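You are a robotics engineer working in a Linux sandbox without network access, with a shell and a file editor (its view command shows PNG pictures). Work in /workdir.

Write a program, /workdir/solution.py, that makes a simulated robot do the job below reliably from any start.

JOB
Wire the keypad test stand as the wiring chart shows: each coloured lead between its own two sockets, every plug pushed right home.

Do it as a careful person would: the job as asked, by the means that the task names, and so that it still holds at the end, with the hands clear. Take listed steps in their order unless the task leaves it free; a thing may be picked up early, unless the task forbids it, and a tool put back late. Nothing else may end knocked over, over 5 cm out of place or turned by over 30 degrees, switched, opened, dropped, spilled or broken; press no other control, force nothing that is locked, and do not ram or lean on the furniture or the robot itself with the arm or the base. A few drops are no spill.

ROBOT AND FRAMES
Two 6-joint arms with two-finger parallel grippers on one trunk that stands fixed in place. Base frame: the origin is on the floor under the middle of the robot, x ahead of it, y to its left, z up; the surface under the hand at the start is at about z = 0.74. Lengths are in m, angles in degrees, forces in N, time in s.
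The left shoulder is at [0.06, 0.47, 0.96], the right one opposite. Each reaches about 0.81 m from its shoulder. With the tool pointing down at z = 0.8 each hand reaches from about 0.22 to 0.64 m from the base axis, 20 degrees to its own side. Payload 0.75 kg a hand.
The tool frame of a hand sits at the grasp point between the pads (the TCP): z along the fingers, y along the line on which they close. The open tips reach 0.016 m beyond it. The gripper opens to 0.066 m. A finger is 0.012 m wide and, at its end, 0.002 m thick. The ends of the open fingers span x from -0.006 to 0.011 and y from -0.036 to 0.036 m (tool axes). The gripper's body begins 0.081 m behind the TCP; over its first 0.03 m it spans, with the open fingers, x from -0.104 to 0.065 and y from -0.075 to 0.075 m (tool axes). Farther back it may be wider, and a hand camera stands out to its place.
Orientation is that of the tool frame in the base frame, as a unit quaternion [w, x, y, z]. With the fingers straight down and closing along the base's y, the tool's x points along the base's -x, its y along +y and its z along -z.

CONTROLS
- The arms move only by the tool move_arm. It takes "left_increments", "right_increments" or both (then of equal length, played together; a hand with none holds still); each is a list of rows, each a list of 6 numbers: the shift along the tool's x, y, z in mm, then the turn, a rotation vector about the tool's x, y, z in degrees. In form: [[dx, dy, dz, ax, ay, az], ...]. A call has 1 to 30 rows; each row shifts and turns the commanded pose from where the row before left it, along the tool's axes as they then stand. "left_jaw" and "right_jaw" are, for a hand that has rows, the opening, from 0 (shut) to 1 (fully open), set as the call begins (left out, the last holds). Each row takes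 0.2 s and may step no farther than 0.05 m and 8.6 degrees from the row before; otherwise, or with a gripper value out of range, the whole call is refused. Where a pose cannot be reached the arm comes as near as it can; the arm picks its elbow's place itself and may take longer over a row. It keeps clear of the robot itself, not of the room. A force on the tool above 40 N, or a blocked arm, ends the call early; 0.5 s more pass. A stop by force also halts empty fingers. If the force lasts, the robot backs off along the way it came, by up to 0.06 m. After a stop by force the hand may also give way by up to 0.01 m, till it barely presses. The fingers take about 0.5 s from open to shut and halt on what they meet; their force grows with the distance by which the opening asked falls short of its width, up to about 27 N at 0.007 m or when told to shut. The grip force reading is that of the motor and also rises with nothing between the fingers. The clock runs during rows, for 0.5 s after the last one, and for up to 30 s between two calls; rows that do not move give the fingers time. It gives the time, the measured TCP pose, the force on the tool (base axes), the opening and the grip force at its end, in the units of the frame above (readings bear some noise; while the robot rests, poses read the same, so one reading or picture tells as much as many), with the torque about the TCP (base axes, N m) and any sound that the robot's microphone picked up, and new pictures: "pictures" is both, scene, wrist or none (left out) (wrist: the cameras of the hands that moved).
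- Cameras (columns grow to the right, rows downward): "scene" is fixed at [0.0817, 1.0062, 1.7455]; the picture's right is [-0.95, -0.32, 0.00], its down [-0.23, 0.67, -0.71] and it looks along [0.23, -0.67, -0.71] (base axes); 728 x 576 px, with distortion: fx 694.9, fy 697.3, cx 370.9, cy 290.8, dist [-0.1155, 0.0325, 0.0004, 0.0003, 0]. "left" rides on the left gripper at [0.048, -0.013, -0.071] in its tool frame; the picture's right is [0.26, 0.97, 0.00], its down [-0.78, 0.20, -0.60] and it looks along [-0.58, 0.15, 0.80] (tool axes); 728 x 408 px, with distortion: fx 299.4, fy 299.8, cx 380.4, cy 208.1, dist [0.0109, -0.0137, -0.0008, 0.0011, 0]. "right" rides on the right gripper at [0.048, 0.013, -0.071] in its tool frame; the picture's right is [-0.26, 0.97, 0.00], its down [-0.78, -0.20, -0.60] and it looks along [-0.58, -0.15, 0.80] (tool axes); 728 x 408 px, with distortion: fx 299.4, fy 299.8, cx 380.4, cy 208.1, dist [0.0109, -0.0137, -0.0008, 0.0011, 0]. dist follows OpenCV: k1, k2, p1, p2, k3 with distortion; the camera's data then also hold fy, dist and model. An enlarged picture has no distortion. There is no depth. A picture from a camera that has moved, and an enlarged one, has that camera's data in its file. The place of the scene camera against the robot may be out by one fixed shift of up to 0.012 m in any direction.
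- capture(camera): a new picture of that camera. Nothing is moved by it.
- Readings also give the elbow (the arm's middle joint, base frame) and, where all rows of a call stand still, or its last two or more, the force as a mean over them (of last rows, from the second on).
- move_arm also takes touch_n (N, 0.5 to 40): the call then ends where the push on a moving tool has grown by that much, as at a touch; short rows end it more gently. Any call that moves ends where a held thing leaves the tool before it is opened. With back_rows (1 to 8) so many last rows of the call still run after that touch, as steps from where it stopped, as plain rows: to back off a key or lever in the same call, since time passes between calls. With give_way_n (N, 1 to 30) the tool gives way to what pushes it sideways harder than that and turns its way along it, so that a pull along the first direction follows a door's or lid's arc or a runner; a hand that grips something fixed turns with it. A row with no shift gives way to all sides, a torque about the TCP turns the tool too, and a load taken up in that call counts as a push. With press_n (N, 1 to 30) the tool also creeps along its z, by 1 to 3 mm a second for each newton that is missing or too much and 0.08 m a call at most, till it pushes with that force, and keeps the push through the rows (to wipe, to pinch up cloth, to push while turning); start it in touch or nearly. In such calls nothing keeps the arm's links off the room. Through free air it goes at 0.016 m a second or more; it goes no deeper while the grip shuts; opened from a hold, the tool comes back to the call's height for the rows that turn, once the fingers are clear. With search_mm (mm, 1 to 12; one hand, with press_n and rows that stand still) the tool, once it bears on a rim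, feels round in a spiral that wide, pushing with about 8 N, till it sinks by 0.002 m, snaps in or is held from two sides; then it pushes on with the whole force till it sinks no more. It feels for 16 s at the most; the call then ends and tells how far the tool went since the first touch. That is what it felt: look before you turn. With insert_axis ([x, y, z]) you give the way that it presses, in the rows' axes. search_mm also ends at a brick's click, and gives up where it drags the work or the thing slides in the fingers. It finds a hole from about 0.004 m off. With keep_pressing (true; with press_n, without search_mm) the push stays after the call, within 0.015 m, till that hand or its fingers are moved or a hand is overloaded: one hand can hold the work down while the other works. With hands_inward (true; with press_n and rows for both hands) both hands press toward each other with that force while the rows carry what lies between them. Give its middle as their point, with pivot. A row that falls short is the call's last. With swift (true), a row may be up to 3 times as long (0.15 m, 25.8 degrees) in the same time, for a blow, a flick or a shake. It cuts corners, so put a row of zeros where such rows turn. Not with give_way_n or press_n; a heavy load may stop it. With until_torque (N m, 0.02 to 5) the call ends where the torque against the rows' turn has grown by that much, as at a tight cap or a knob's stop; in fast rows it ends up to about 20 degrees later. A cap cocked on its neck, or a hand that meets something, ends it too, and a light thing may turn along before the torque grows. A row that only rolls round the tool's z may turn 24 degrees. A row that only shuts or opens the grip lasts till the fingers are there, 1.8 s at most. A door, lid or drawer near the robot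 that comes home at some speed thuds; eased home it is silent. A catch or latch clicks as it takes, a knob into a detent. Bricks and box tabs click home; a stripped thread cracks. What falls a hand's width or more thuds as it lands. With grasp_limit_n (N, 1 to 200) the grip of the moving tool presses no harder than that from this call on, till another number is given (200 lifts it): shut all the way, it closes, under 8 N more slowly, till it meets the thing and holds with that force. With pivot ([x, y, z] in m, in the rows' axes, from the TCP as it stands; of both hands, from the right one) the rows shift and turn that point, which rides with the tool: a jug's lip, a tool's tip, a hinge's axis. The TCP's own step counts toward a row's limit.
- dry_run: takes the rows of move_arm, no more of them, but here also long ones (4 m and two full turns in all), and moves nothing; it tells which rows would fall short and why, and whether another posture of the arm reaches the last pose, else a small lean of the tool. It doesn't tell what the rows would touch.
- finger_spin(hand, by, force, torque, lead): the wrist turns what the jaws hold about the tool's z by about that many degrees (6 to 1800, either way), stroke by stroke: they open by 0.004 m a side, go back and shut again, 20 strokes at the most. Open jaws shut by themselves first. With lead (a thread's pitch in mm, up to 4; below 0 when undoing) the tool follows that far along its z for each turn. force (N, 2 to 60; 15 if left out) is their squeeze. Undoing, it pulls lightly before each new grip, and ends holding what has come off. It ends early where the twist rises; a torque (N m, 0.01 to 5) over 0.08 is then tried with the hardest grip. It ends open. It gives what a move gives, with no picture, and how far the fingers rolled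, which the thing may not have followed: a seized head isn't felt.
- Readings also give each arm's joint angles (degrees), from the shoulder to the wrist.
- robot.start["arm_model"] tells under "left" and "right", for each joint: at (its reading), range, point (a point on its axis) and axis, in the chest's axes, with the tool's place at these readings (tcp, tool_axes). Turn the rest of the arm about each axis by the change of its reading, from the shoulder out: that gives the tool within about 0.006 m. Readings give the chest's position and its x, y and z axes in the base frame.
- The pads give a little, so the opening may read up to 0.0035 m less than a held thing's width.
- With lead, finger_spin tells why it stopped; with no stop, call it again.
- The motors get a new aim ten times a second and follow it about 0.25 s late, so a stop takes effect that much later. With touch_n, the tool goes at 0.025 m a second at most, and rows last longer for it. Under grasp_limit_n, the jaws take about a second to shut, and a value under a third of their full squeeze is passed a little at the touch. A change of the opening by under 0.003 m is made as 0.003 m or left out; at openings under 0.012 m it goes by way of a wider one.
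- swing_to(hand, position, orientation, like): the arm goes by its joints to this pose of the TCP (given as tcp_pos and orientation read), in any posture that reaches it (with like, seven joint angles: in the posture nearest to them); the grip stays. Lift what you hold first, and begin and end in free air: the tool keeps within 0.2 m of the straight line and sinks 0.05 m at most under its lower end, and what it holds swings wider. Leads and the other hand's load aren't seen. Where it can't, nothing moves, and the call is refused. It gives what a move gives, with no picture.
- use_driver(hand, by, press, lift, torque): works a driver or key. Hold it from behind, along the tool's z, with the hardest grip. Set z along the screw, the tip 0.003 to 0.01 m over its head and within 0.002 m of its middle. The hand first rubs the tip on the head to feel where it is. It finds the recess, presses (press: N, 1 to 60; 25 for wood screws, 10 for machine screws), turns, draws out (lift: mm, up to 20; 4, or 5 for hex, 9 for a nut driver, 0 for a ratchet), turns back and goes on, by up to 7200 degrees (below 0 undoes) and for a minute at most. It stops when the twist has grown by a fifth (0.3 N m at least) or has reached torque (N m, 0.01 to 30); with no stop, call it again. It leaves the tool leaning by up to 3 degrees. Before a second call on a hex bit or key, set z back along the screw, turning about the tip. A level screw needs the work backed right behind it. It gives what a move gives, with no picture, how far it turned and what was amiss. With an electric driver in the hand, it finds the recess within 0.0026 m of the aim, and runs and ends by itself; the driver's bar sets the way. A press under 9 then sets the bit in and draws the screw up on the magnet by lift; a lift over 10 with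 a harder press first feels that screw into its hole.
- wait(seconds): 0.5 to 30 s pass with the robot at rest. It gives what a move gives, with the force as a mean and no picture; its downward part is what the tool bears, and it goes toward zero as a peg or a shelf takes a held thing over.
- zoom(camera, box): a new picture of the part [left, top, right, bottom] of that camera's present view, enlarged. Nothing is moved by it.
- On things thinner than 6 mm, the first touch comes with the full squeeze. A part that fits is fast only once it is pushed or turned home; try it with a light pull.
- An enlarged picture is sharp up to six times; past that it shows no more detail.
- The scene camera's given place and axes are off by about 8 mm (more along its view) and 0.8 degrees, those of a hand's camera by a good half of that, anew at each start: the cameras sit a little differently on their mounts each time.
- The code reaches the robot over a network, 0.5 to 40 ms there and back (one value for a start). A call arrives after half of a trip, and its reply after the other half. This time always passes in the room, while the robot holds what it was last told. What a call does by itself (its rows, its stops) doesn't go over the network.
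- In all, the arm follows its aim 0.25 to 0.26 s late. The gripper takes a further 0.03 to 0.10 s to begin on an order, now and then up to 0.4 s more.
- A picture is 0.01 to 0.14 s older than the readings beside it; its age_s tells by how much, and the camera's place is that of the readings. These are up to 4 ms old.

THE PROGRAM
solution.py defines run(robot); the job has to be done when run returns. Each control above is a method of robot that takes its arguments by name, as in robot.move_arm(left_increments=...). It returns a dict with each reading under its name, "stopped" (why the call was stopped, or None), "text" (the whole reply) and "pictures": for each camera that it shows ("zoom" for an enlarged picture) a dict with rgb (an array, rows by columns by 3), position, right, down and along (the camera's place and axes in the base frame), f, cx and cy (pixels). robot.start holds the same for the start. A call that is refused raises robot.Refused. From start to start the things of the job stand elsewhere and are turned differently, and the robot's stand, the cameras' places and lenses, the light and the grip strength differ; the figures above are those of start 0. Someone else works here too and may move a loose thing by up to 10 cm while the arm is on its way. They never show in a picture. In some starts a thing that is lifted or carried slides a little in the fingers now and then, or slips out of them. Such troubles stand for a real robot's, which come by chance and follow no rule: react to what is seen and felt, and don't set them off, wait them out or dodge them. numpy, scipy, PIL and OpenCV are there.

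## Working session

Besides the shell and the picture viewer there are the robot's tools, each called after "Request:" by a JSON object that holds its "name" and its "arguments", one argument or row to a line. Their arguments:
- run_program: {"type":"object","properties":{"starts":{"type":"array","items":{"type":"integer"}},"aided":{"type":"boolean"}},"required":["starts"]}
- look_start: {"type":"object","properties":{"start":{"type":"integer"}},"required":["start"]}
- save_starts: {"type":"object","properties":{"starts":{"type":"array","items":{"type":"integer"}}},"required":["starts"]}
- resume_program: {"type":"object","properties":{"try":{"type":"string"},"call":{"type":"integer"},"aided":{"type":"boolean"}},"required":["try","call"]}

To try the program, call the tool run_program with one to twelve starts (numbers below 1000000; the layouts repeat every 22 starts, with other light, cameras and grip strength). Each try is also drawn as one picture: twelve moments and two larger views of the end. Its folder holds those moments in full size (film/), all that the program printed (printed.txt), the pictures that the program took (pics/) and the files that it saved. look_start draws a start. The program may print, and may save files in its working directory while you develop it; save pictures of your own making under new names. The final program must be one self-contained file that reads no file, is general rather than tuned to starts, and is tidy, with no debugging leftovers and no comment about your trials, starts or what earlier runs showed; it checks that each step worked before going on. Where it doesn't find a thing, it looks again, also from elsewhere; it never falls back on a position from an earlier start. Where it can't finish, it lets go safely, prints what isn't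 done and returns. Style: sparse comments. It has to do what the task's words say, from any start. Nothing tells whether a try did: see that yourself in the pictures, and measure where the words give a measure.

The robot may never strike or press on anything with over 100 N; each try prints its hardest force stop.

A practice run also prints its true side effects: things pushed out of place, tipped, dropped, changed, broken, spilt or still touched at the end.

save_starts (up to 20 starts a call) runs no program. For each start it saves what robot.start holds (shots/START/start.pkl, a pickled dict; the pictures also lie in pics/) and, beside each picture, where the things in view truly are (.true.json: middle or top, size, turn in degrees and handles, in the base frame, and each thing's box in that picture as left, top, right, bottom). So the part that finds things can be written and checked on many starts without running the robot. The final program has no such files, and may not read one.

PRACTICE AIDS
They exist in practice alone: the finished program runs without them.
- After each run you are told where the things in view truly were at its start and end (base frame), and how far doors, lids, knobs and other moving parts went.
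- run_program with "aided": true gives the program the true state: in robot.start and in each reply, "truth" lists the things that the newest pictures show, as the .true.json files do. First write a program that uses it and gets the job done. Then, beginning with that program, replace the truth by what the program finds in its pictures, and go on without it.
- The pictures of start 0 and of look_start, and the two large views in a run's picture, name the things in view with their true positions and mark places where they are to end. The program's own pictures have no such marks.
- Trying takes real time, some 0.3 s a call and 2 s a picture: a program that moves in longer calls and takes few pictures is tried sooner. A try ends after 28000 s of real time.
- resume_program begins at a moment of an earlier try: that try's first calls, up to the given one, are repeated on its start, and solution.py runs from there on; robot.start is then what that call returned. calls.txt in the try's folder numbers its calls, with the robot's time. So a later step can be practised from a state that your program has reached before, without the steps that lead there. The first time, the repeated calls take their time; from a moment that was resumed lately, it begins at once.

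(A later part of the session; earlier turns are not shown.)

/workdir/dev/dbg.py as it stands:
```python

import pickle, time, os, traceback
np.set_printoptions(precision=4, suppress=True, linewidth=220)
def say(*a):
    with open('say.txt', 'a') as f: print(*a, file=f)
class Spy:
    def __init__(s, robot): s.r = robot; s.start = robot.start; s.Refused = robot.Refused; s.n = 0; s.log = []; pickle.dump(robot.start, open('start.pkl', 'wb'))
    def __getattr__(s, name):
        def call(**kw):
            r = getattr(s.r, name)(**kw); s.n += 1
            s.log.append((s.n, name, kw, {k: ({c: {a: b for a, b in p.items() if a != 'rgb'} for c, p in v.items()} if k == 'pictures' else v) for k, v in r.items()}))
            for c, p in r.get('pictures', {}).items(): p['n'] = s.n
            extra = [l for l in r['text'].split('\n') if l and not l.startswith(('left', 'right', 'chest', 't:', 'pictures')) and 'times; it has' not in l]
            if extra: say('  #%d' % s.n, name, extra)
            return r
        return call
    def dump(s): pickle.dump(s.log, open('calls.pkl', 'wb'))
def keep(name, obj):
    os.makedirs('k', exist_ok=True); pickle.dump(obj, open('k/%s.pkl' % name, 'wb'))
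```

```bash
cd /workdir; ls; cat dev/mk.sh; cat dev/vis.py
```

```text
__pycache__
dev
pics
runs
shots
solution.py
start0
tmp
#!/bin/bash
cd /workdir; cat dev/vis.py dev/arm.py dev/plan.py dev/dbg.py dev/main.py "$@" > solution.py; python -m py_compile solution.py && wc -l solution.py; python -m pyflakes solution.py 2>/dev/null
from itertools import combinations
import numpy as np, cv2
from scipy.ndimage import map_coordinates, maximum_filter
from scipy.optimize import least_squares
from scipy.spatial.transform import Rotation

PITCH = 0.042
SOCKET_Y = np.array([0.232, 0.190, 0.148, 0.084, 0.042, 0, -0.042, -0.084, -0.148, -0.190, -0.232])
SOCKET_Z = 0.035
SOCKETS = np.array([[0, y, SOCKET_Z] for y in SOCKET_Y])
R_HOLE, R_DISC = 0.0026, 0.00794

def rotv(v):
    return Rotation.from_rotvec(v).as_matrix()

def unit(v):
    v = np.asarray(v, float)
    return v / np.linalg.norm(v, axis=-1, keepdims=True)

class Cam:
    def __init__(self, pic, R=None, p=None):
        self.pic, self.rgb = pic, pic['rgb']
        self.R = np.stack([pic['right'], pic['down'], pic['along']], 1) if R is None else R
        self.p = np.array(pic['position'], float) if p is None else p
        self.f = np.array([pic['f'], pic.get('fy', pic['f'])])
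        self.c = np.array([pic['cx'], pic['cy']])
        self.dist = pic.get('dist')

    def at(self, R, p):
        return Cam(self.pic, R, p)

    def moved(self, x, about):
        D = rotv(x[3:6])
        return self.at(D @ self.R, about + D @ (self.p - about) + x[:3])

    def px(self, P):
        d = (np.asarray(P) - self.p) @ self.R
        z = np.maximum(d[..., 2], 1e-3)
        x, y = d[..., 0] / z, d[..., 1] / z
        if self.dist is not None:
            k1, k2, p1, p2, _ = self.dist
            r2 = np.minimum(x * x + y * y, 2.5)
            g = 1 + k1 * r2 + k2 * r2 * r2
            x, y = x * g + 2 * p1 * x * y + p2 * (r2 + 2 * x * x), y * g + p1 * (r2 + 2 * y * y) + 2 * p2 * x * y
        return np.stack([x, y], -1) * self.f + self.c

    def ray(self, uv):
        n = (np.asarray(uv, float) - self.c) / self.f
        if self.dist is not None:
            n = cv2.undistortPoints(n.reshape(-1, 1, 2), np.eye(3), np.array(self.dist)).reshape(n.shape)
        return unit(np.concatenate([n, np.ones(n.shape[:-1] + (1,))], -1) @ self.R.T)

    def sees(self, P, margin=0):
        u = self.px(P)
        h, w = self.rgb.shape[:2]
        return (u[..., 0] > margin) & (u[..., 0] < w - 1 - margin) & (u[..., 1] > margin) & (u[..., 1] < h - 1 - margin)

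    def warp(self, img, P, fill=0):
        u = self.px(P).astype(np.float32)
        return cv2.remap(img, u[..., 0], u[..., 1], cv2.INTER_LINEAR, borderValue=fill)

def sample(img, uv):
    return map_coordinates(img, [uv[..., 1], uv[..., 0]], order=1, cval=np.nan)

def brightness(rgb, blur=0.7):
    return cv2.GaussianBlur(np.log(rgb.max(2).astype(np.float32) + 12), (0, 0), blur)

def socket_template(res, blur, outside):
    n = int(R_DISC * 1.3 / res)
    k = (np.arange(4 * (2 * n + 1)) - (4 * n + 1.5)) * res / 4
    r = np.hypot(k[:, None], k[None])
    t = np.where(r > R_DISC + 0.0006, outside, 0.) + (abs(r - R_HOLE) < 0.0003) + (abs(r - R_DISC - 0.0003) < 0.0003)
    return cv2.GaussianBlur(cv2.resize(t.astype(np.float32), (2 * n + 1,) * 2, interpolation=cv2.INTER_AREA), (0, 0), blur / res)

def socket_score(img, res, blur, scales):
    best = np.zeros(img.shape, np.float32)
    for s in scales:
        for outside in (0.4, 1.2):
            t = socket_template(res / s, blur / s, outside)
            n = len(t) // 2
            best[n:-n, n:-n] = np.maximum(best[n:-n, n:-n], cv2.matchTemplate(img, t, cv2.TM_CCOEFF_NORMED))
    return best

def find_sockets(cam):
    res = 0.0009
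    Y, Z = np.meshgrid(cam.p[1] + np.arange(0.45, -0.45, -res), np.arange(0.14, -0.08, -res))
    P = np.stack([np.full(Y.shape, -0.01), Y, Z], -1)
    img = cam.warp(brightness(cam.rgb, 0.4), P)
    score = socket_score(img, res, 0.0009, (0.76, 0.87, 1, 1.15, 1.32)) * cam.sees(P, 8)
    i, j = np.nonzero((score == maximum_filter(score, 11)) & (score > 0.55))
    k = np.argsort(-score[i, j])[:60]
    i, j = i[k], j[k]
    pts, val = P[i, j][:, 1:], score[i, j]
    found = {}
    for a in range(len(pts)):
        for b in range(len(pts)):
            d = pts[a] - pts[b]
            if not (0.65 < d[0] / PITCH < 1.45 and abs(d[1]) < 0.35 * d[0]):
                continue
            for s in (3, 4, 5, 6):
                got = {s: a, s + 1: b}
                for t in sorted(range(11), key=lambda t: abs(t - s - 0.5))[2:]:
                    near = sorted(got, key=lambda m: abs(m - t))[:3]
                    line = np.polyfit(SOCKET_Y[near], pts[[got[m] for m in near]], 1)
                    e = np.linalg.norm((pts - (line[0] * SOCKET_Y[t] + line[1])) * [1, 1.7], axis=1)
                    if e.min() < 0.005 + 0.03 * abs(SOCKET_Y[t] - SOCKET_Y[near[0]]):
                        got[t] = int(e.argmin())
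                found[tuple(sorted(got.items()))] = val[list(got.values())].sum()
    if not found:
        return {}
    return {t: cam.px(P[i[m], j[m]]) for t, m in max(found, key=found.get)}

def ring_points(cam, centres, half, usable=None, radii=(R_HOLE, R_DISC)):
    g = brightness(cam.rgb)
    a = np.arange(48) * np.pi / 24
    out_dir = np.stack([0 * a, np.cos(a), np.sin(a)], 1)
    uv, which, ring = [], [], []
    for n, c in enumerate(centres):
        px = np.linalg.norm(c - cam.p) / cam.f[0]
        step = min(0.0001, px / 2)
        for k, r in enumerate(radii):
            t = r + np.arange(-half, half, step)
            prof = sample(g, cam.px(c + out_dir[:, None] * t[None, :, None]))
            ok = np.isfinite(prof).all(1)
            prof = np.nan_to_num(prof)
            w = max(2, int(round((max(0.0006, 1.5 * px) if k == 0 else max(0.0002, 0.7 * px)) / step)))
            w = min(w, len(t) // 2 - 2)
            mid, lo, hi = prof[:, w:-w], prof[:, :-2 * w], prof[:, 2 * w:]
            s = cv2.GaussianBlur(mid - (lo + hi) / 2 - abs(hi - lo) / 4 if k == 0 else np.exp(hi - lo.min(1, keepdims=True)) - np.exp(lo - lo.min(1, keepdims=True)), (5, 1), 1)
            j = s.argmax(1)
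            ok &= (s.max(1) > (0.12 if k == 0 else 0.3)) & (j > 0) & (j < s.shape[1] - 1)
            j = np.clip(j, 1, s.shape[1] - 2)
            l, m, h = (s[np.arange(48), j + d] for d in (-1, 0, 1))
            found = cam.px(c + out_dir * (t[j + w] + step * (h - l) / np.maximum(2 * (2 * m - l - h), 1e-9))[:, None])
            if usable is not None:
                ok &= sample(usable, found) > 0.5
            uv.append(found[ok]); which += [n] * ok.sum(); ring += [k] * ok.sum()
    return np.vstack(uv), np.array(which, int), np.array(ring, int)

def ring_radius(cam, uv, centres):
    d = cam.ray(uv)
    hit = cam.p + d * ((centres[:, 0] - cam.p[0]) / d[:, 0])[:, None]
    return np.linalg.norm(hit - centres, axis=1)

HUES = {'red': (2, 13), 'yellow': (47, 13), 'green': (138, 26), 'blue': (219, 17)}
COLOURS = ['black', *HUES]
BODY_R, BODY_L, PIN_L = 0.0065, 0.0331, 0.0136
PLUG = {'body': [(0, 0.00545), (-0.001, BODY_R), (0.001 - BODY_L, BODY_R), (-BODY_L, 0.00545)],
        'pin': [(0, 0.0018), (PIN_L - 0.0017, 0.0018), (PIN_L, 0.001)],
        'sleeve': [(-BODY_L, 0.004), (-BODY_L - 0.01, 0.0028)]}

def colour_mask(rgb, colour, px_per_mm):
    if colour == 'black':
        g = brightness(rgb)
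        k = int(24 * px_per_mm) | 1
        depth = cv2.morphologyEx(g, cv2.MORPH_BLACKHAT, np.ones((k, k), np.uint8))
        sat = cv2.cvtColor(cv2.GaussianBlur(rgb, (0, 0), 1), cv2.COLOR_RGB2HSV)[..., 1] / 255
        return (np.clip((depth - 0.25) / 0.3, 0, 1) * np.clip((0.55 - sat) / 0.15, 0, 1)).astype(np.float32)
    hsv = cv2.cvtColor(cv2.GaussianBlur(rgb.astype(np.float32), (0, 0), 0.6), cv2.COLOR_RGB2HSV)
    hue, width = HUES[colour]
    off = abs((hsv[..., 0] - hue + 180) % 360 - 180)
    return np.clip((width - off) / 5 + 1, 0, 1) * np.clip((hsv[..., 1] - 0.3) / 0.15, 0, 1) * (hsv[..., 2] > 22)

def table_grid(x0, x1, y0, y1, res=0.001, z=BODY_R):
    X, Y = np.meshgrid(np.arange(x0, x1, res), np.arange(y0, y1, res), indexing='ij')
    return np.stack([X, Y, np.full(X.shape, z)], -1)

def plug_templates():
    k = np.arange(-36, 37) * 0.001
    out = []
    for a in np.radians(np.arange(0, 360, 5)):
        s = k[:, None] * np.cos(a) + k[None] * np.sin(a)
        w = abs(k[None] * np.cos(a) - k[:, None] * np.sin(a))
        parts = [(1.0, (abs(s) < 0.015) & (w < 0.0058)), (-0.7, (abs(s) < 0.015) & (w > 0.009) & (w < 0.012)),
                 (-0.45, (s > 0.020) & (s < 0.027) & (w < 0.006)), (0.25, (s < -0.018) & (s > -0.029) & (w < 0.0025)),
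                 (-0.3, (s < -0.021) & (s > -0.029) & (w > 0.0055) & (w < 0.009))]
        out.append((a, sum(g * m / m.sum() for g, m in parts).astype(np.float32)))
    return out

TEMPLATES = plug_templates()

def find_plugs(cam, colour, grid, usable=None):
    known = cam.sees(grid, 1)
    if usable is not None:
        known &= cam.warp(usable, grid) > 0.5
    top = cam.warp(cam.rgb, grid)
    top[~known] = 0
    m = colour_mask(top, colour, 1)
    core = cv2.morphologyEx(((m > 0.5) & known).astype(np.uint8), cv2.MORPH_OPEN, cv2.getStructuringElement(cv2.MORPH_ELLIPSE, (9, 9)))
    m = np.pad(np.where(known, m, 0.35).astype(np.float32), 60, constant_values=0.35)
    n, _, stats, _ = cv2.connectedComponentsWithStats(core)
    found = []
    for x, y, w, h, area in stats[1:]:
        if area > 1600:
            continue
        crop = m[y + 16:y + h + 104, x + 16:x + w + 104]
        score = np.array([cv2.matchTemplate(crop, t, cv2.TM_CCORR) for _, t in TEMPLATES])
        for _ in range(2):
            k, i, j = np.unravel_index(score.argmax(), score.shape)
            a = TEMPLATES[k][0]
            found.append((float(score[k, i, j]), grid[0, 0] + np.array([y - 8 + i, x - 8 + j, 0]) * 0.001, np.array([np.cos(a), np.sin(a), 0])))
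            score[:, max(0, i - 11):i + 12, max(0, j - 11):j + 12] = 0
    kept = []
    for f in sorted(found, key=lambda f: -f[0]):
        if f[0] > 0.62 and all(abs((f[1] - k[1]) @ k[2]) > 0.028 or abs(np.cross(f[1] - k[1], k[2])[2]) > 0.011 for k in kept):
            kept.append(f)
    return kept

def frame(axis):
    side = unit(np.cross([0.01, 0.02, 1], axis))
    return np.stack([axis, side, np.cross(axis, side)], 1)

def outline(cam, origin, axes, profile, spacing):
    a = np.arange(72) * np.pi / 36
    local = np.vstack([np.stack([np.full(72, s), r * np.cos(a), r * np.sin(a)], 1) for s, r in profile])
    uv = cam.px(origin + local @ axes.T)
    hull = cv2.convexHull(uv.astype(np.float32), returnPoints=False)[:, 0]
    hull = np.r_[hull, hull[0]]
    seg = np.diff(uv[hull], axis=0)
    run = np.r_[0, np.cumsum(np.linalg.norm(seg, axis=1))]
    at = np.arange(spacing / 2, run[-1], spacing)
    k = np.searchsorted(run, at) - 1
    w = ((at - run[k]) / (run[k + 1] - run[k]))[:, None]
    return local[hull[k]] * (1 - w) + local[hull[k + 1]] * w, unit(seg[k][:, ::-1] * [1, -1]), uv[hull[:-1]].astype(np.float32)

def plug_edges(cam, img, mask, origin, axis, reach, usable, parts=PLUG):
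    axes = frame(axis)
    scale = cam.f[0] / ((origin - cam.p) @ cam.R[:, 2])
    lines = {k: outline(cam, origin, axes, v, max(2., scale * (0.0003 if k == 'pin' else 0.0006))) for k, v in parts.items()}
    out = []
    for name, (local, normal, _) in lines.items():
        uv = cam.px(origin + local @ axes.T)
        ok = np.array([all(cv2.pointPolygonTest(v[2], tuple(u), True) < -0.0005 * scale for k, v in lines.items() if k != name) for u in uv])
        half = max(2., min(reach, 0.0012 if name == 'pin' else 1) * scale)
        t = np.arange(-half - 3, half + 3.01, 0.5)
        Q = uv[:, None] + normal[:, None] * t[None, :, None]
        prof = np.nan_to_num(np.stack([sample(img[..., c], Q) for c in range(3)], -1))
        s = np.linalg.norm(prof[:, 8:-4] - prof[:, 4:-8], axis=2)
        if name != 'pin':
            own = np.nan_to_num(sample(mask, Q))
            s *= np.clip(own[:, :-12] - own[:, 12:], 0, 1) > 0.25
        j = (s * np.exp(-0.5 * (t[6:-6] / half) ** 2)).argmax(1)
        rows = np.arange(len(j))
        ok &= (s[rows, j] > 9) & (j > 0) & (j < s.shape[1] - 1)
        j = np.clip(j, 1, s.shape[1] - 2)
        l, m, h = (s[rows, j + d] for d in (-1, 0, 1))
        hit = uv + normal * (t[j + 6] + np.clip(0.5 * (h - l) / np.maximum(2 * (2 * m - l - h), 1e-6), -0.5, 0.5))[:, None]
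        ok &= np.isfinite(sample(mask, hit + 3 * normal))
        if usable is not None:
            ok &= sample(usable, hit) > 0.5
        out.append((local[ok], normal[ok], hit[ok], np.full(ok.sum(), list(PLUG).index(name))))
    return [np.concatenate(v) for v in zip(*out)] + [axes, scale]

def fit_plug(cam, colour, origin, axis, prior, usable=None, reaches=(0.004, 0.003, 0.002, 0.001, 0.0006)):
    img = cv2.GaussianBlur(cam.rgb.astype(np.float32), (0, 0), 0.8)
    mask = colour_mask(cam.rgb, colour, 0.001 * cam.f[0] / ((origin - cam.p) @ cam.R[:, 2]))
    for reach in reaches:
        parts = {k: v for k, v in PLUG.items() if k != 'pin'}
        local, normal, hit, part, axes, scale = plug_edges(cam, img, mask, origin, axis, reach, usable, parts)
        if len(local) < 15:
            return None
        pose = lambda x: (origin + x[:3] * 0.001, rotv(axes[:, 1:] @ x[3:] * 0.03) @ axes)
        noise = max(0.5, reach * scale / 6)

        def errors(x):
            o, A = pose(x)
            return ((cam.px(o + local @ A.T) - hit) * normal).sum(1)

        def cost(x):
            e = errors(x) / noise
            o, A = pose(x)
            return np.r_[np.sign(e) * np.sqrt(np.log1p(e * e)), prior(o, A[:, 0])]
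        r = least_squares(cost, np.zeros(5), max_nfev=15)
        origin, axis = pose(r.x)[0], pose(r.x)[1][:, 0]
    good = abs(errors(r.x)) < max(1.2, 0.0002 * scale)
    return dict(origin=origin, axis=axis, good=good, part=part, hit=hit, local=local, err=errors(r.x), scale=scale, cov=np.linalg.pinv(r.jac.T @ r.jac))

def pose_from_sockets(cam, found):
    centres, uv = SOCKETS[list(found)], np.array(list(found.values()))
    d = cam.ray(uv)
    hit = cam.p + d * ((SOCKET_Z - cam.p[2]) / d[:, 2])[:, None]
    cam, about = cam.at(cam.R, cam.p - (hit - centres).mean(0)), centres.mean(0)
    r = least_squares(lambda x: np.r_[(cam.moved(x, about).px(centres) - uv).ravel(), x[4] * 100], np.zeros(6), loss='soft_l1')
    return cam.moved(r.x, about), abs(r.fun).max()

def socket_shift(cam, socket, reach):
    res = 0.0004
    k = np.arange(-reach - 0.012, reach + 0.012, res)
    patch = np.stack(np.broadcast_arrays(0., k[None], k[:, None]), -1)
    score = socket_score(cam.warp(brightness(cam.rgb), SOCKETS[socket] + patch), res, res, (0.94, 1, 1.06))
    return patch[np.unravel_index(score.argmax(), score.shape)], score.max()

def fit_rings(cam, views, which, about, sigma):
    x = np.zeros(6)
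    for half in (0.0018, 0.0012, 0.001):
        seen = []
        for pic, usable in views:
            c = Cam(pic, cam.R, cam.p)
            ids = np.array([i for i in which if c.moved(x, about).sees(SOCKETS[i], 4)])
            if len(ids):
                uv, w, k = ring_points(c.moved(x, about), SOCKETS[ids], half, usable)
                noise = np.maximum(0.00012, 0.7 * np.linalg.norm(SOCKETS[ids[w]] - cam.p, axis=1) / c.f[0])
                seen.append((c, uv, SOCKETS[ids[w]], np.array([R_HOLE, R_DISC])[k], noise))
        if not seen:
            return None, 0

        def errors(x):
            return np.concatenate([(ring_radius(c.moved(x, about), uv, centre) - r) / noise for c, uv, centre, r, noise in seen])
        wide = half / 0.001
        x = least_squares(lambda x: np.r_[robust(errors(x) / wide), x / sigma], x, x_scale=[0.001] * 3 + [0.01] * 3, max_nfev=20).x
    e = errors(x)
    say('   rings', [len(s[1]) for s in seen], (abs(e) < 1).sum(), 'med %.2f' % np.median(abs(e)), x[:3] * 1000, np.degrees(x[3:]))
    return cam.moved(x, about), (abs(e) < 1).sum()

def robust(e):
    return np.sign(e) * np.sqrt(np.log1p(e * e))

def chart_dots(cam):
    res = 0.0007
    Y, Z = np.meshgrid(np.arange(0.42, -0.42, -res), np.arange(0.32, 0.1, -res))
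    img = cam.warp(cam.rgb, np.stack([np.full(Y.shape, 0.25), Y, Z], -1))
    around = np.stack([np.cos(np.arange(24) * np.pi / 12), np.sin(np.arange(24) * np.pi / 12)], 1)
    dots = []
    for colour in COLOURS:
        mask = (colour_mask(img, colour, 0.001 / res) > 0.6).astype(np.uint8)
        depth = cv2.GaussianBlur(cv2.distanceTransform(mask, cv2.DIST_L2, 5), (0, 0), 1)
        for i, j in zip(*np.nonzero((depth == maximum_filter(depth, 21)) & (depth > 0.0033 / res) & (depth < 0.008 / res))):
            if np.nanmean(sample(mask.astype(np.float32), [j, i] + around * (1.3 * depth[i, j] + 5))) < 0.2:
                dots.append((Y[i, j], Z[i, j], colour))
    return sorted(dots, reverse=True)

def read_chart(cam):
    dots = chart_dots(cam)
    at = np.array([d[:2] for d in dots])
    for a, b in combinations(range(len(dots)), 2):
        along = unit(at[b] - at[a])
        row = [k for k in range(len(dots)) if abs((at[k] - at[a]) @ [along[1], -along[0]]) < 0.004]
        if sorted(dots[k][2] for k in row) != sorted(COLOURS * 2):
            continue
        for spare in range(11):
            sockets = np.delete(np.arange(11), spare)
            if abs(np.polyval(np.polyfit(SOCKET_Y[sockets], at[row, 0], 2), SOCKET_Y[sockets]) - at[row, 0]).max() < 0.0035:
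                return {int(s): dots[k][2] for s, k in zip(sockets, row)}
    return None

def clutter(cam, usable):
    scale = 0.001 * cam.f[0] / cam.p[2]
    return {c: colour_mask(cam.rgb, c, scale) * usable for c in COLOURS}

def obstruction(cam, masks, colour, origin, axis, grip, opening):
    axes = frame(axis)
    own = np.ones(cam.rgb.shape[:2], np.float32)
    cv2.fillConvexPoly(own, outline(cam, origin, axes, [(0.001, BODY_R + 0.002), (-BODY_L, BODY_R + 0.002)], 50)[2].round().astype(np.int32), 0)
    other = np.max([m for c, m in masks.items() if c != colour], 0)
    beside = np.array([[s - grip, side * w, -0.004] for s in np.linspace(-0.006, 0.006, 7) for w in np.linspace(0.008, opening / 2 + 0.003, 6) for side in (1, -1)])
    over = np.array([[s, 0, BODY_R] for s in np.linspace(-grip - 0.006, -0.002, 12)])
    return (np.nan_to_num(sample(np.maximum(other, masks[colour]) * own, cam.px(origin + beside @ axes.T))).mean() * 2
            + np.nan_to_num(sample(other, cam.px(origin + over @ axes.T))).mean() * 2)

def plug_prior(origin, axis, sigma, angle):
    axes = frame(axis)
    return lambda o, a: np.r_[(o - origin) @ axes / sigma, a @ axes[:, 1:] / angle]
```

```bash
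cd /workdir; cat dev/arm.py dev/plan.py dev/dbg.py
```

```text
JOINTS = [0, 1, 3, 4, 5, 6]
STILL = [[0.0] * 6]
TIP_X, TIP_Z = 0.0025, 0.016
FRICTION = np.radians([0.25, 0.5, 0.45, 0, 0.15, 0])
STIFFNESS = np.array([70, 160, 230, 50, 110, 50])

class Interrupted(Exception):
    pass

def turn(axis, deg):
    return Rotation.from_euler(axis, deg, degrees=True).as_matrix()

def rotation_vector(R):
    return Rotation.from_matrix(R).as_rotvec()

def tool_axes(yaw=0, tilt=0, roll=0):
    return turn('z', yaw) @ turn('x', roll) @ turn('y', -tilt) @ np.diag([-1., 1, -1])

def finger_corners(opening, side, up=0.03):
    k = up / 0.03
    c = np.array([[0.0075, 0, 0], [0.0075, 0.0016, 0], [-0.0025, 0, 0], [-0.0025, 0.0016, 0],
                  [0.0075 + 0.0059 * k, 0.0016 + 0.0136 * k, -up], [-0.0025 - 0.0103 * k, 0.0028 * k, -up],
                  [-0.0025 - 0.0103 * k, 0.0016 + 0.0136 * k, -up], [0.0075 + 0.0059 * k, 0.0028 * k, -up]])
    return (c + [0, opening / 2, TIP_Z]) * [1, side, 1]

class Arm:
    def __init__(self, robot, name, stand):
        self.robot, self.name, self.stand = robot, name, stand
        self.side = 1 if name == 'left' else -1
        m, chest = robot.start['arm_model'][name], np.array(robot.start['chest position'])
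        self.q0, self.limits = np.radians(m['at'])[JOINTS], np.radians(m['range'])[JOINTS]
        self.points, self.axes = np.array(m['point'])[JOINTS] + chest, unit(np.array(m['axis'])[JOINTS])
        self.p0, self.R0 = np.array(m['tcp']) + chest, Rotation.from_matrix(np.array(m['tool_axes']).T).as_matrix()
        self.offset = np.zeros(6)
        self.slack, self.sense = np.zeros(6), np.zeros(6)
        self.forget()
        self.read(robot.start)
        self.aim = self.q.copy()
        cam, (p, R, _) = Cam(robot.start['pictures'][name]), self.fk(self.q)
        self.mount_R, self.mount_p = Rotation.from_matrix(R.T @ cam.R).as_matrix(), R.T @ (cam.p - p)
        self.lens = robot.start['pictures'][name]
        self.nominal = self.in_hand()

    def fk(self, q):
        R, t, axes, points = np.eye(3), np.zeros(3), [], []
        for a, p, Rj in zip(self.axes, self.points, rotv(self.axes * (q - self.q0)[:, None])):
            axes.append(R @ a)
            points.append(R @ p + t)
            t, R = t + R @ (p - Rj @ p), R @ Rj
        tcp = R @ self.p0 + t
        return tcp, R @ self.R0, np.vstack([np.cross(axes, tcp - np.array(points)).T, np.transpose(axes)])

    def ik(self, p, R, q):
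        weight = np.array([1, 1, 1, 0.2, 0.2, 0.2])
        for _ in range(40):
            at, axes, J = self.fk(q)
            e = np.r_[p - at, rotation_vector(R @ axes.T)] * weight
            if abs(e).max() < 2e-6:
                break
            J = J * weight[:, None]
            d = np.linalg.solve(J.T @ J + 1e-5 * np.eye(6), J.T @ e)
            q = np.clip(q + d * min(1, 0.4 / abs(d).max()), *self.limits.T)
        return q, np.linalg.norm(e)

    def read(self, reply):
        self.reply = reply
        w, x, y, z = reply[self.name + '_orientation']
        self.q = self.ik(np.array(reply[self.name + '_tcp_pos']), Rotation.from_quat([x, y, z, w]).as_matrix(),
                         np.radians(reply[self.name + '_joint angles'])[JOINTS])[0]
        self.opening, self.force = reply[self.name + '_opening'], np.array(reply[self.name + '_contact_force'])

    def pose(self, q=None):
        p, R, _ = self.fk((self.q if q is None else q) + self.offset)
        back = turn('z', -self.stand[3])
        return back @ (p - self.stand[:3]) + self.shift, self.twist @ back @ R

    def joints(self, p, R, near=None):
        out = turn('z', self.stand[3])
        p, R = out @ (p - self.shift) + self.stand[:3], out @ self.twist.T @ R
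        if near is None:
            near = np.radians([0, 20, 95, 0, 65, 0])
            near[0] = -self.side * np.arctan2(*(p - self.points[0])[1::-1])
            spin = self.fk(near)[1].T @ R
            near[5] = -self.side * np.arctan2(spin[1, 0] - spin[0, 1], spin[0, 0] + spin[1, 1])
        q, error = self.ik(p, R, near + self.offset)
        return q - self.offset, error

    def stands_at(self, cam):
        self.forget()
        R, (p0, R0) = cam.R @ self.mount_R.T, self.pose()
        self.shift, self.twist = cam.p - R @ self.mount_p - p0, R @ R0.T

    def forget(self):
        self.shift, self.twist = np.zeros(3), np.eye(3)

    def camera(self, pic=None, q=None):
        p, R = self.pose(q)
        return Cam(pic or self.lens, R @ self.mount_R, p + R @ self.mount_p)

    def in_hand(self, pic=None):
        return Cam(pic or self.lens, self.mount_R, self.mount_p)

    def unhidden(self, pic, grow=2):
        free = np.ones(pic['rgb'].shape[:2], np.uint8)
        for side in (1, -1):
            uv = self.in_hand(pic).px(finger_corners(self.opening, side, 0.07))
            cv2.fillConvexPoly(free, cv2.convexHull(np.clip(uv, -9000, 9000).round().astype(np.int32)), 0)
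        return cv2.erode(free, np.ones((2 * grow + 1,) * 2, np.uint8)).astype(np.float32)

    def rows(self, goal, step):
        start, (p, R, _), (p1, R1, _) = self.aim, self.fk(self.aim), self.fk(goal)
        turning = max(np.linalg.norm(rotation_vector(R.T @ R1)), abs(goal - start).max() * 0.7)
        n = int(max(1, np.ceil(np.linalg.norm(p1 - p) / step), np.ceil(turning / 0.14)))
        shift, out = (p1 - p) / n, []
        for i in range(1, n + 1):
            after = self.fk(start + (goal - start) * i / n)[1]
            w = np.degrees(rotation_vector(R.T @ after))
            parts = int(np.linalg.norm(w) // 8.5) + 1
            out += [np.r_[(R @ rotv(np.radians(w) * k / parts)).T @ shift * 1000 / parts, w / parts].tolist() for k in range(parts)]
            R = after
        self.aim = goal
        return out

    def send(self, rows, jaw=None, look=False):
        self.heard, self.stopped, before = '', None, self.q
        for i in range(0, len(rows), 30):
            args = {self.name + '_increments': rows[i:i + 30]}
            if jaw is not None:
                args[self.name + '_jaw'] = float(np.clip(jaw / 0.066, 0, 1))
            if look and i + 30 >= len(rows):
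                args['pictures'] = 'wrist'
            self.read(self.robot.move_arm(**args))
            self.heard += str(self.reply.get('heard', ''))
            self.stopped = self.reply['stopped']
            if self.stopped:
                self.aim, self.slack = self.q.copy(), np.zeros(6)
                raise Interrupted(self.stopped)
        return self.reply.get('pictures', {}).get(self.name)

    def move(self, *poses, step=0.04, rest=0, wait=0, **options):
        rows, goal = STILL * wait, self.q
        for p, R in poses:
            last = goal
            close = np.linalg.norm(rotation_vector(self.pose(last)[1].T @ R)) < 0.5 and np.linalg.norm(self.pose(last)[0] - p) < 0.1
            goal, error = self.joints(p, R, last if close else None)
            if error > 0.02:
                say('UNREACHABLE', self.name, p, error)
            sense = np.clip((goal - last) / 0.002, -1, 1)
            rows = rows + self.rows(goal + self.slack + sense * FRICTION, step)
        pic = self.send(rows + STILL * rest, **options)
        self.sense = sense
        if len(rows) > 3:
            self.slack[:3] += 0.2 * (self.aim - self.q - sense * FRICTION - self.slack)[:3]
        say(self.name, 't %.1f' % self.reply['t'], 'move', len(rows), 'q', np.degrees(self.q).round(), 'mm', np.round((self.pose()[0] - p) * 1000, 1), 'F', self.force, 'open', self.opening)
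        return pic

    def creep(self, *poses, step=0.005, rest=1, **options):
        rows, before, goal = [], self.q, self.q
        middle = self.aim - self.q - self.sense * FRICTION
        for p, R in poses:
            last, goal = goal, self.joints(p, R, goal)[0]
            self.sense = np.where(abs(goal - last) > 0.001, np.sign(goal - last), self.sense)
            rows += self.rows(goal + middle + self.sense * FRICTION, step)
        pic = self.send(rows + STILL * rest, **options)
        say(self.name, 't %.1f' % self.reply['t'], 'creep', len(rows), 'way', np.degrees(goal - before).round(2), 'err', np.degrees(self.q - goal).round(2), 'mm', np.round((self.pose()[0] - p) * 1000, 1), 'F', self.force, 'open', self.opening)
        return pic

    def zoom(self, points, pad, cam=None):
        uv = (cam or self.camera()).px(np.array(points))
        width = np.clip(((np.ptp(uv, axis=0) + 2 * pad) * [1, 728 / 408]).max(), 122, 720)
        size = np.array([width, width * 408 / 728])
        corner = np.clip((uv.max(0) + uv.min(0) - size) / 2, 0, [728, 408] - size)
        return self.picture([int(round(v)) for v in (*corner, *(corner + size))])

    def picture(self, box):
        pic = self.robot.zoom(camera=self.name, box=box)['pictures']['zoom']
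        cam = Cam(pic)
        R = Rotation.from_matrix(cam.R @ self.nominal.R.T).as_matrix()
        self.q = self.ik(cam.p - R @ self.nominal.p, R, self.q)[0]
        return pic

    def finger_edges(self, cam):
        uv, normal = [], []
        for side in (1, -1):
            c = finger_corners(self.opening, side, 0.024)
            for a, b, n in ((4, 1, 24), (1, 0, 2), (0, 2, 12), (2, 5, 18)):
                u = cam.px(c[a] + (c[b] - c[a]) * np.linspace(0.1, 0.9, n)[:, None])
                uv.append(u)
                normal.append(np.tile(side * unit(u[-1] - u[0])[::-1] * [-1, 1], (n, 1)))
        return np.vstack(uv), np.vstack(normal)

    def calibrate_mount(self, pic):
        cam, g = self.in_hand(pic), brightness(pic['rgb'])
        uv, normal = self.finger_edges(cam)
        dark = cv2.GaussianBlur(cv2.morphologyEx(g, cv2.MORPH_CLOSE, np.ones((7, 7), np.uint8)), (0, 0), 2)

        def contrast(shift):
            u = self.finger_edges(cam.at(cam.R, cam.p + shift))[0]
            return np.nan_to_num(np.minimum(sample(dark, u + 7 * normal) - sample(dark, u - 7 * normal), 0.8)).mean()
        steps = np.arange(-5, 6) * 0.003
        shift = max((cam.R @ [a, b, c] for a in np.arange(-8, 9) * 0.0017 for b in np.arange(-8, 9) * 0.0017 for c in steps[::2] * 1.1), key=contrast)
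        x = np.r_[shift, 0, 0, 0]
        for half in (16, 10, 5, 3):
            uv, normal = self.finger_edges(cam.moved(x, cam.p))
            t = np.arange(-half, half + 0.1, 0.25)
            prof = np.exp(sample(g, uv[:, None] + normal[:, None] * t[:, None]))
            rise = np.nan_to_num(prof[:, 4:] - prof[:, :-4])
            hit, ok = uv + normal * t[rise.argmax(1) + 2, None], rise.max(1) > 7

            def errors(x):
                u, n = self.finger_edges(cam.moved(x, cam.p))
                return np.r_[((u - hit) * n).sum(1)[ok], x[3:] * 60]
            r = least_squares(errors, x, loss='cauchy', f_scale=max(0.6, half / 5), x_scale=[0.001] * 3 + [0.01] * 3)
            x = r.x
        say('mount', self.name, x[:3] * 1000, np.degrees(x[3:]), (abs(r.fun) < 1.2).sum(), len(uv))
        if (abs(r.fun) < 1.2).sum() < 0.6 * len(uv):
            return False
        cam = cam.moved(x, cam.p)
        self.mount_R, self.mount_p = cam.R, cam.p
        return True

FORWARD = np.array([1., 0, 0])
OPENING, CARRY_Z, HOVER, DETOUR = 0.028, 0.065, 0.05, 4
TILTS, ROLLS = (5, 10, 15, 20, 25, 30), (0, 10, 20, 30, -10, -20)
BOXES = [([0, -0.254, -1], [0.12, 0.254, 0.06]), ([0.005, -0.106, -1], [0.12, 0.106, 0.072]),
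         ([0.16, -0.33, -1], [1, 0.3, 0.3]), ([-0.02, -2, -1], [1, -0.46, 2])]

def hand_points(opening):
    t = np.linspace(0, 1, 7)[:, None]
    edges = []
    for side in (1, -1):
        c = finger_corners(opening, side)
        base = [[x, side * (opening / 2 + 0.04), -0.06] for x in (0.02, -0.025)]
        edges += [(c[1], c[4]), (c[3], c[6]), (c[2], c[5]), (c[4], base[0]), (c[6], base[1])]
        edges += [([-0.104, side * y, -0.081], [0.065, side * y, -0.081]) for y in (0.025, 0.075)]
        edges += [([0.03, side * 0.035, -0.052], [0.07, side * 0.035, -0.075])]
    return np.vstack([np.array(a) * (1 - t) + np.array(b) * t for a, b in edges])

def plug_box(socket):
    return SOCKETS[socket] - [0.045, BODY_R, BODY_R], SOCKETS[socket] + [0, BODY_R, BODY_R]

def clearance(p, R, opening, plugged):
    local = hand_points(opening)
    P = p + local @ R.T
    boxes = BOXES + [plug_box(s) for s in plugged]
    lo, hi = np.array(boxes).transpose(1, 0, 2)[:, :, None]
    return min(np.maximum(lo - P, P - hi).max(2).min(), P[local[:, 2] < -0.02, 2].min())

def strain(arm, p, R):
    q, error = arm.joints(p, R)
    shoulder, elbow, roll, bend = *np.degrees(q[[1, 2, 5]]), np.degrees(q[4]) * np.cos(q[3])
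    if error > 1e-4 or shoulder > 66 or elbow < 24 or bend < 3 or np.degrees(q[4]) > 120 or abs(roll) > 165:
        return np.inf
    return (max(0, shoulder - 50) / 10) ** 2 + (max(0, 45 - elbow) / 15) ** 2 + (max(0, 28 - bend) / 14) ** 2

def crowding(gap):
    return np.inf if gap < 0.002 else (max(0, 0.01 - gap) / 0.005) ** 2

def heading(axis):
    return np.degrees(np.arctan2(axis[1], axis[0]))

def grip_pose(origin, axis, tilt, grip=0.018):
    R = tool_axes(heading(axis), tilt)
    tip = origin - axis * grip + [0, 0, 0.005 * np.sin(np.radians(tilt)) - BODY_R]
    return tip - R @ [TIP_X, 0, TIP_Z], R

def backed(pose, distance):
    return pose[0] - pose[1][:, 2] * distance, pose[1]

def in_tool(pose, origin, axis):
    return pose[1].T @ (origin - pose[0]), pose[1].T @ axis

def socket_pose(held, socket, roll, depth):
    origin, axis = held
    R = tool_axes(0, np.degrees(np.arctan2(axis[2], -axis[0])), roll)
    R = rotv(np.cross(R @ axis, FORWARD)) @ R
    return SOCKETS[socket] + FORWARD * (depth - PIN_L) - R @ origin, R

def nominal_hold(tilt):
    return in_tool(grip_pose(np.zeros(3), FORWARD, tilt), np.zeros(3), FORWARD)

def best_roll(arm, held, socket, plugged):
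    best = (np.inf, 0)
    for roll in np.multiply(ROLLS, -arm.side):
        if (roll / 18) ** 2 < best[0]:
            pose = socket_pose(held, socket, roll, PIN_L)
            room = crowding(clearance(*pose, 0.02, [s for s in plugged if s != socket]) + 0.002)
            best = min(best, (room + strain(arm, *pose) + (roll / 18) ** 2, roll))
    return best

def pick_cost(arm, origin, axis, tilt, plugged):
    pose = grip_pose(origin, axis, tilt)
    room = min(clearance(*pose, 0.022, plugged), clearance(*backed(pose, 0.025), OPENING, plugged))
    return 0.4 * strain(arm, *pose) + 0.1 * strain(arm, *backed(pose, HOVER)) + crowding(room) + ((tilt - 17) / 15) ** 2

def distinct(plugs):
    kept = []
    for plug in sorted(plugs, key=lambda f: -f[0]):
        if all(np.linalg.norm(plug[1] - plug[2] * BODY_L / 2 - k[1] + k[2] * BODY_L / 2) > 0.018 for k in kept):
            kept.append(plug)
    return kept

import pickle, time, os, traceback
np.set_printoptions(precision=4, suppress=True, linewidth=220)
def say(*a):
    with open('say.txt', 'a') as f: print(*a, file=f)
class Spy:
    def __init__(s, robot): s.r = robot; s.start = robot.start; s.Refused = robot.Refused; s.n = 0; s.log = []; pickle.dump(robot.start, open('start.pkl', 'wb'))
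    def __getattr__(s, name):
        def call(**kw):
            r = getattr(s.r, name)(**kw); s.n += 1
            s.log.append((s.n, name, kw, {k: ({c: {a: b for a, b in p.items() if a != 'rgb'} for c, p in v.items()} if k == 'pictures' else v) for k, v in r.items()}))
            for c, p in r.get('pictures', {}).items(): p['n'] = s.n
            extra = [l for l in r['text'].split('\n') if l and not l.startswith(('left', 'right', 'chest', 't:', 'pictures')) and 'times; it has' not in l]
            if extra: say('  #%d' % s.n, name, extra)
            return r
        return call
    def dump(s): pickle.dump(s.log, open('calls.pkl', 'wb'))
def keep(name, obj):
    os.makedirs('k', exist_ok=True); pickle.dump(obj, open('k/%s.pkl' % name, 'wb'))
```

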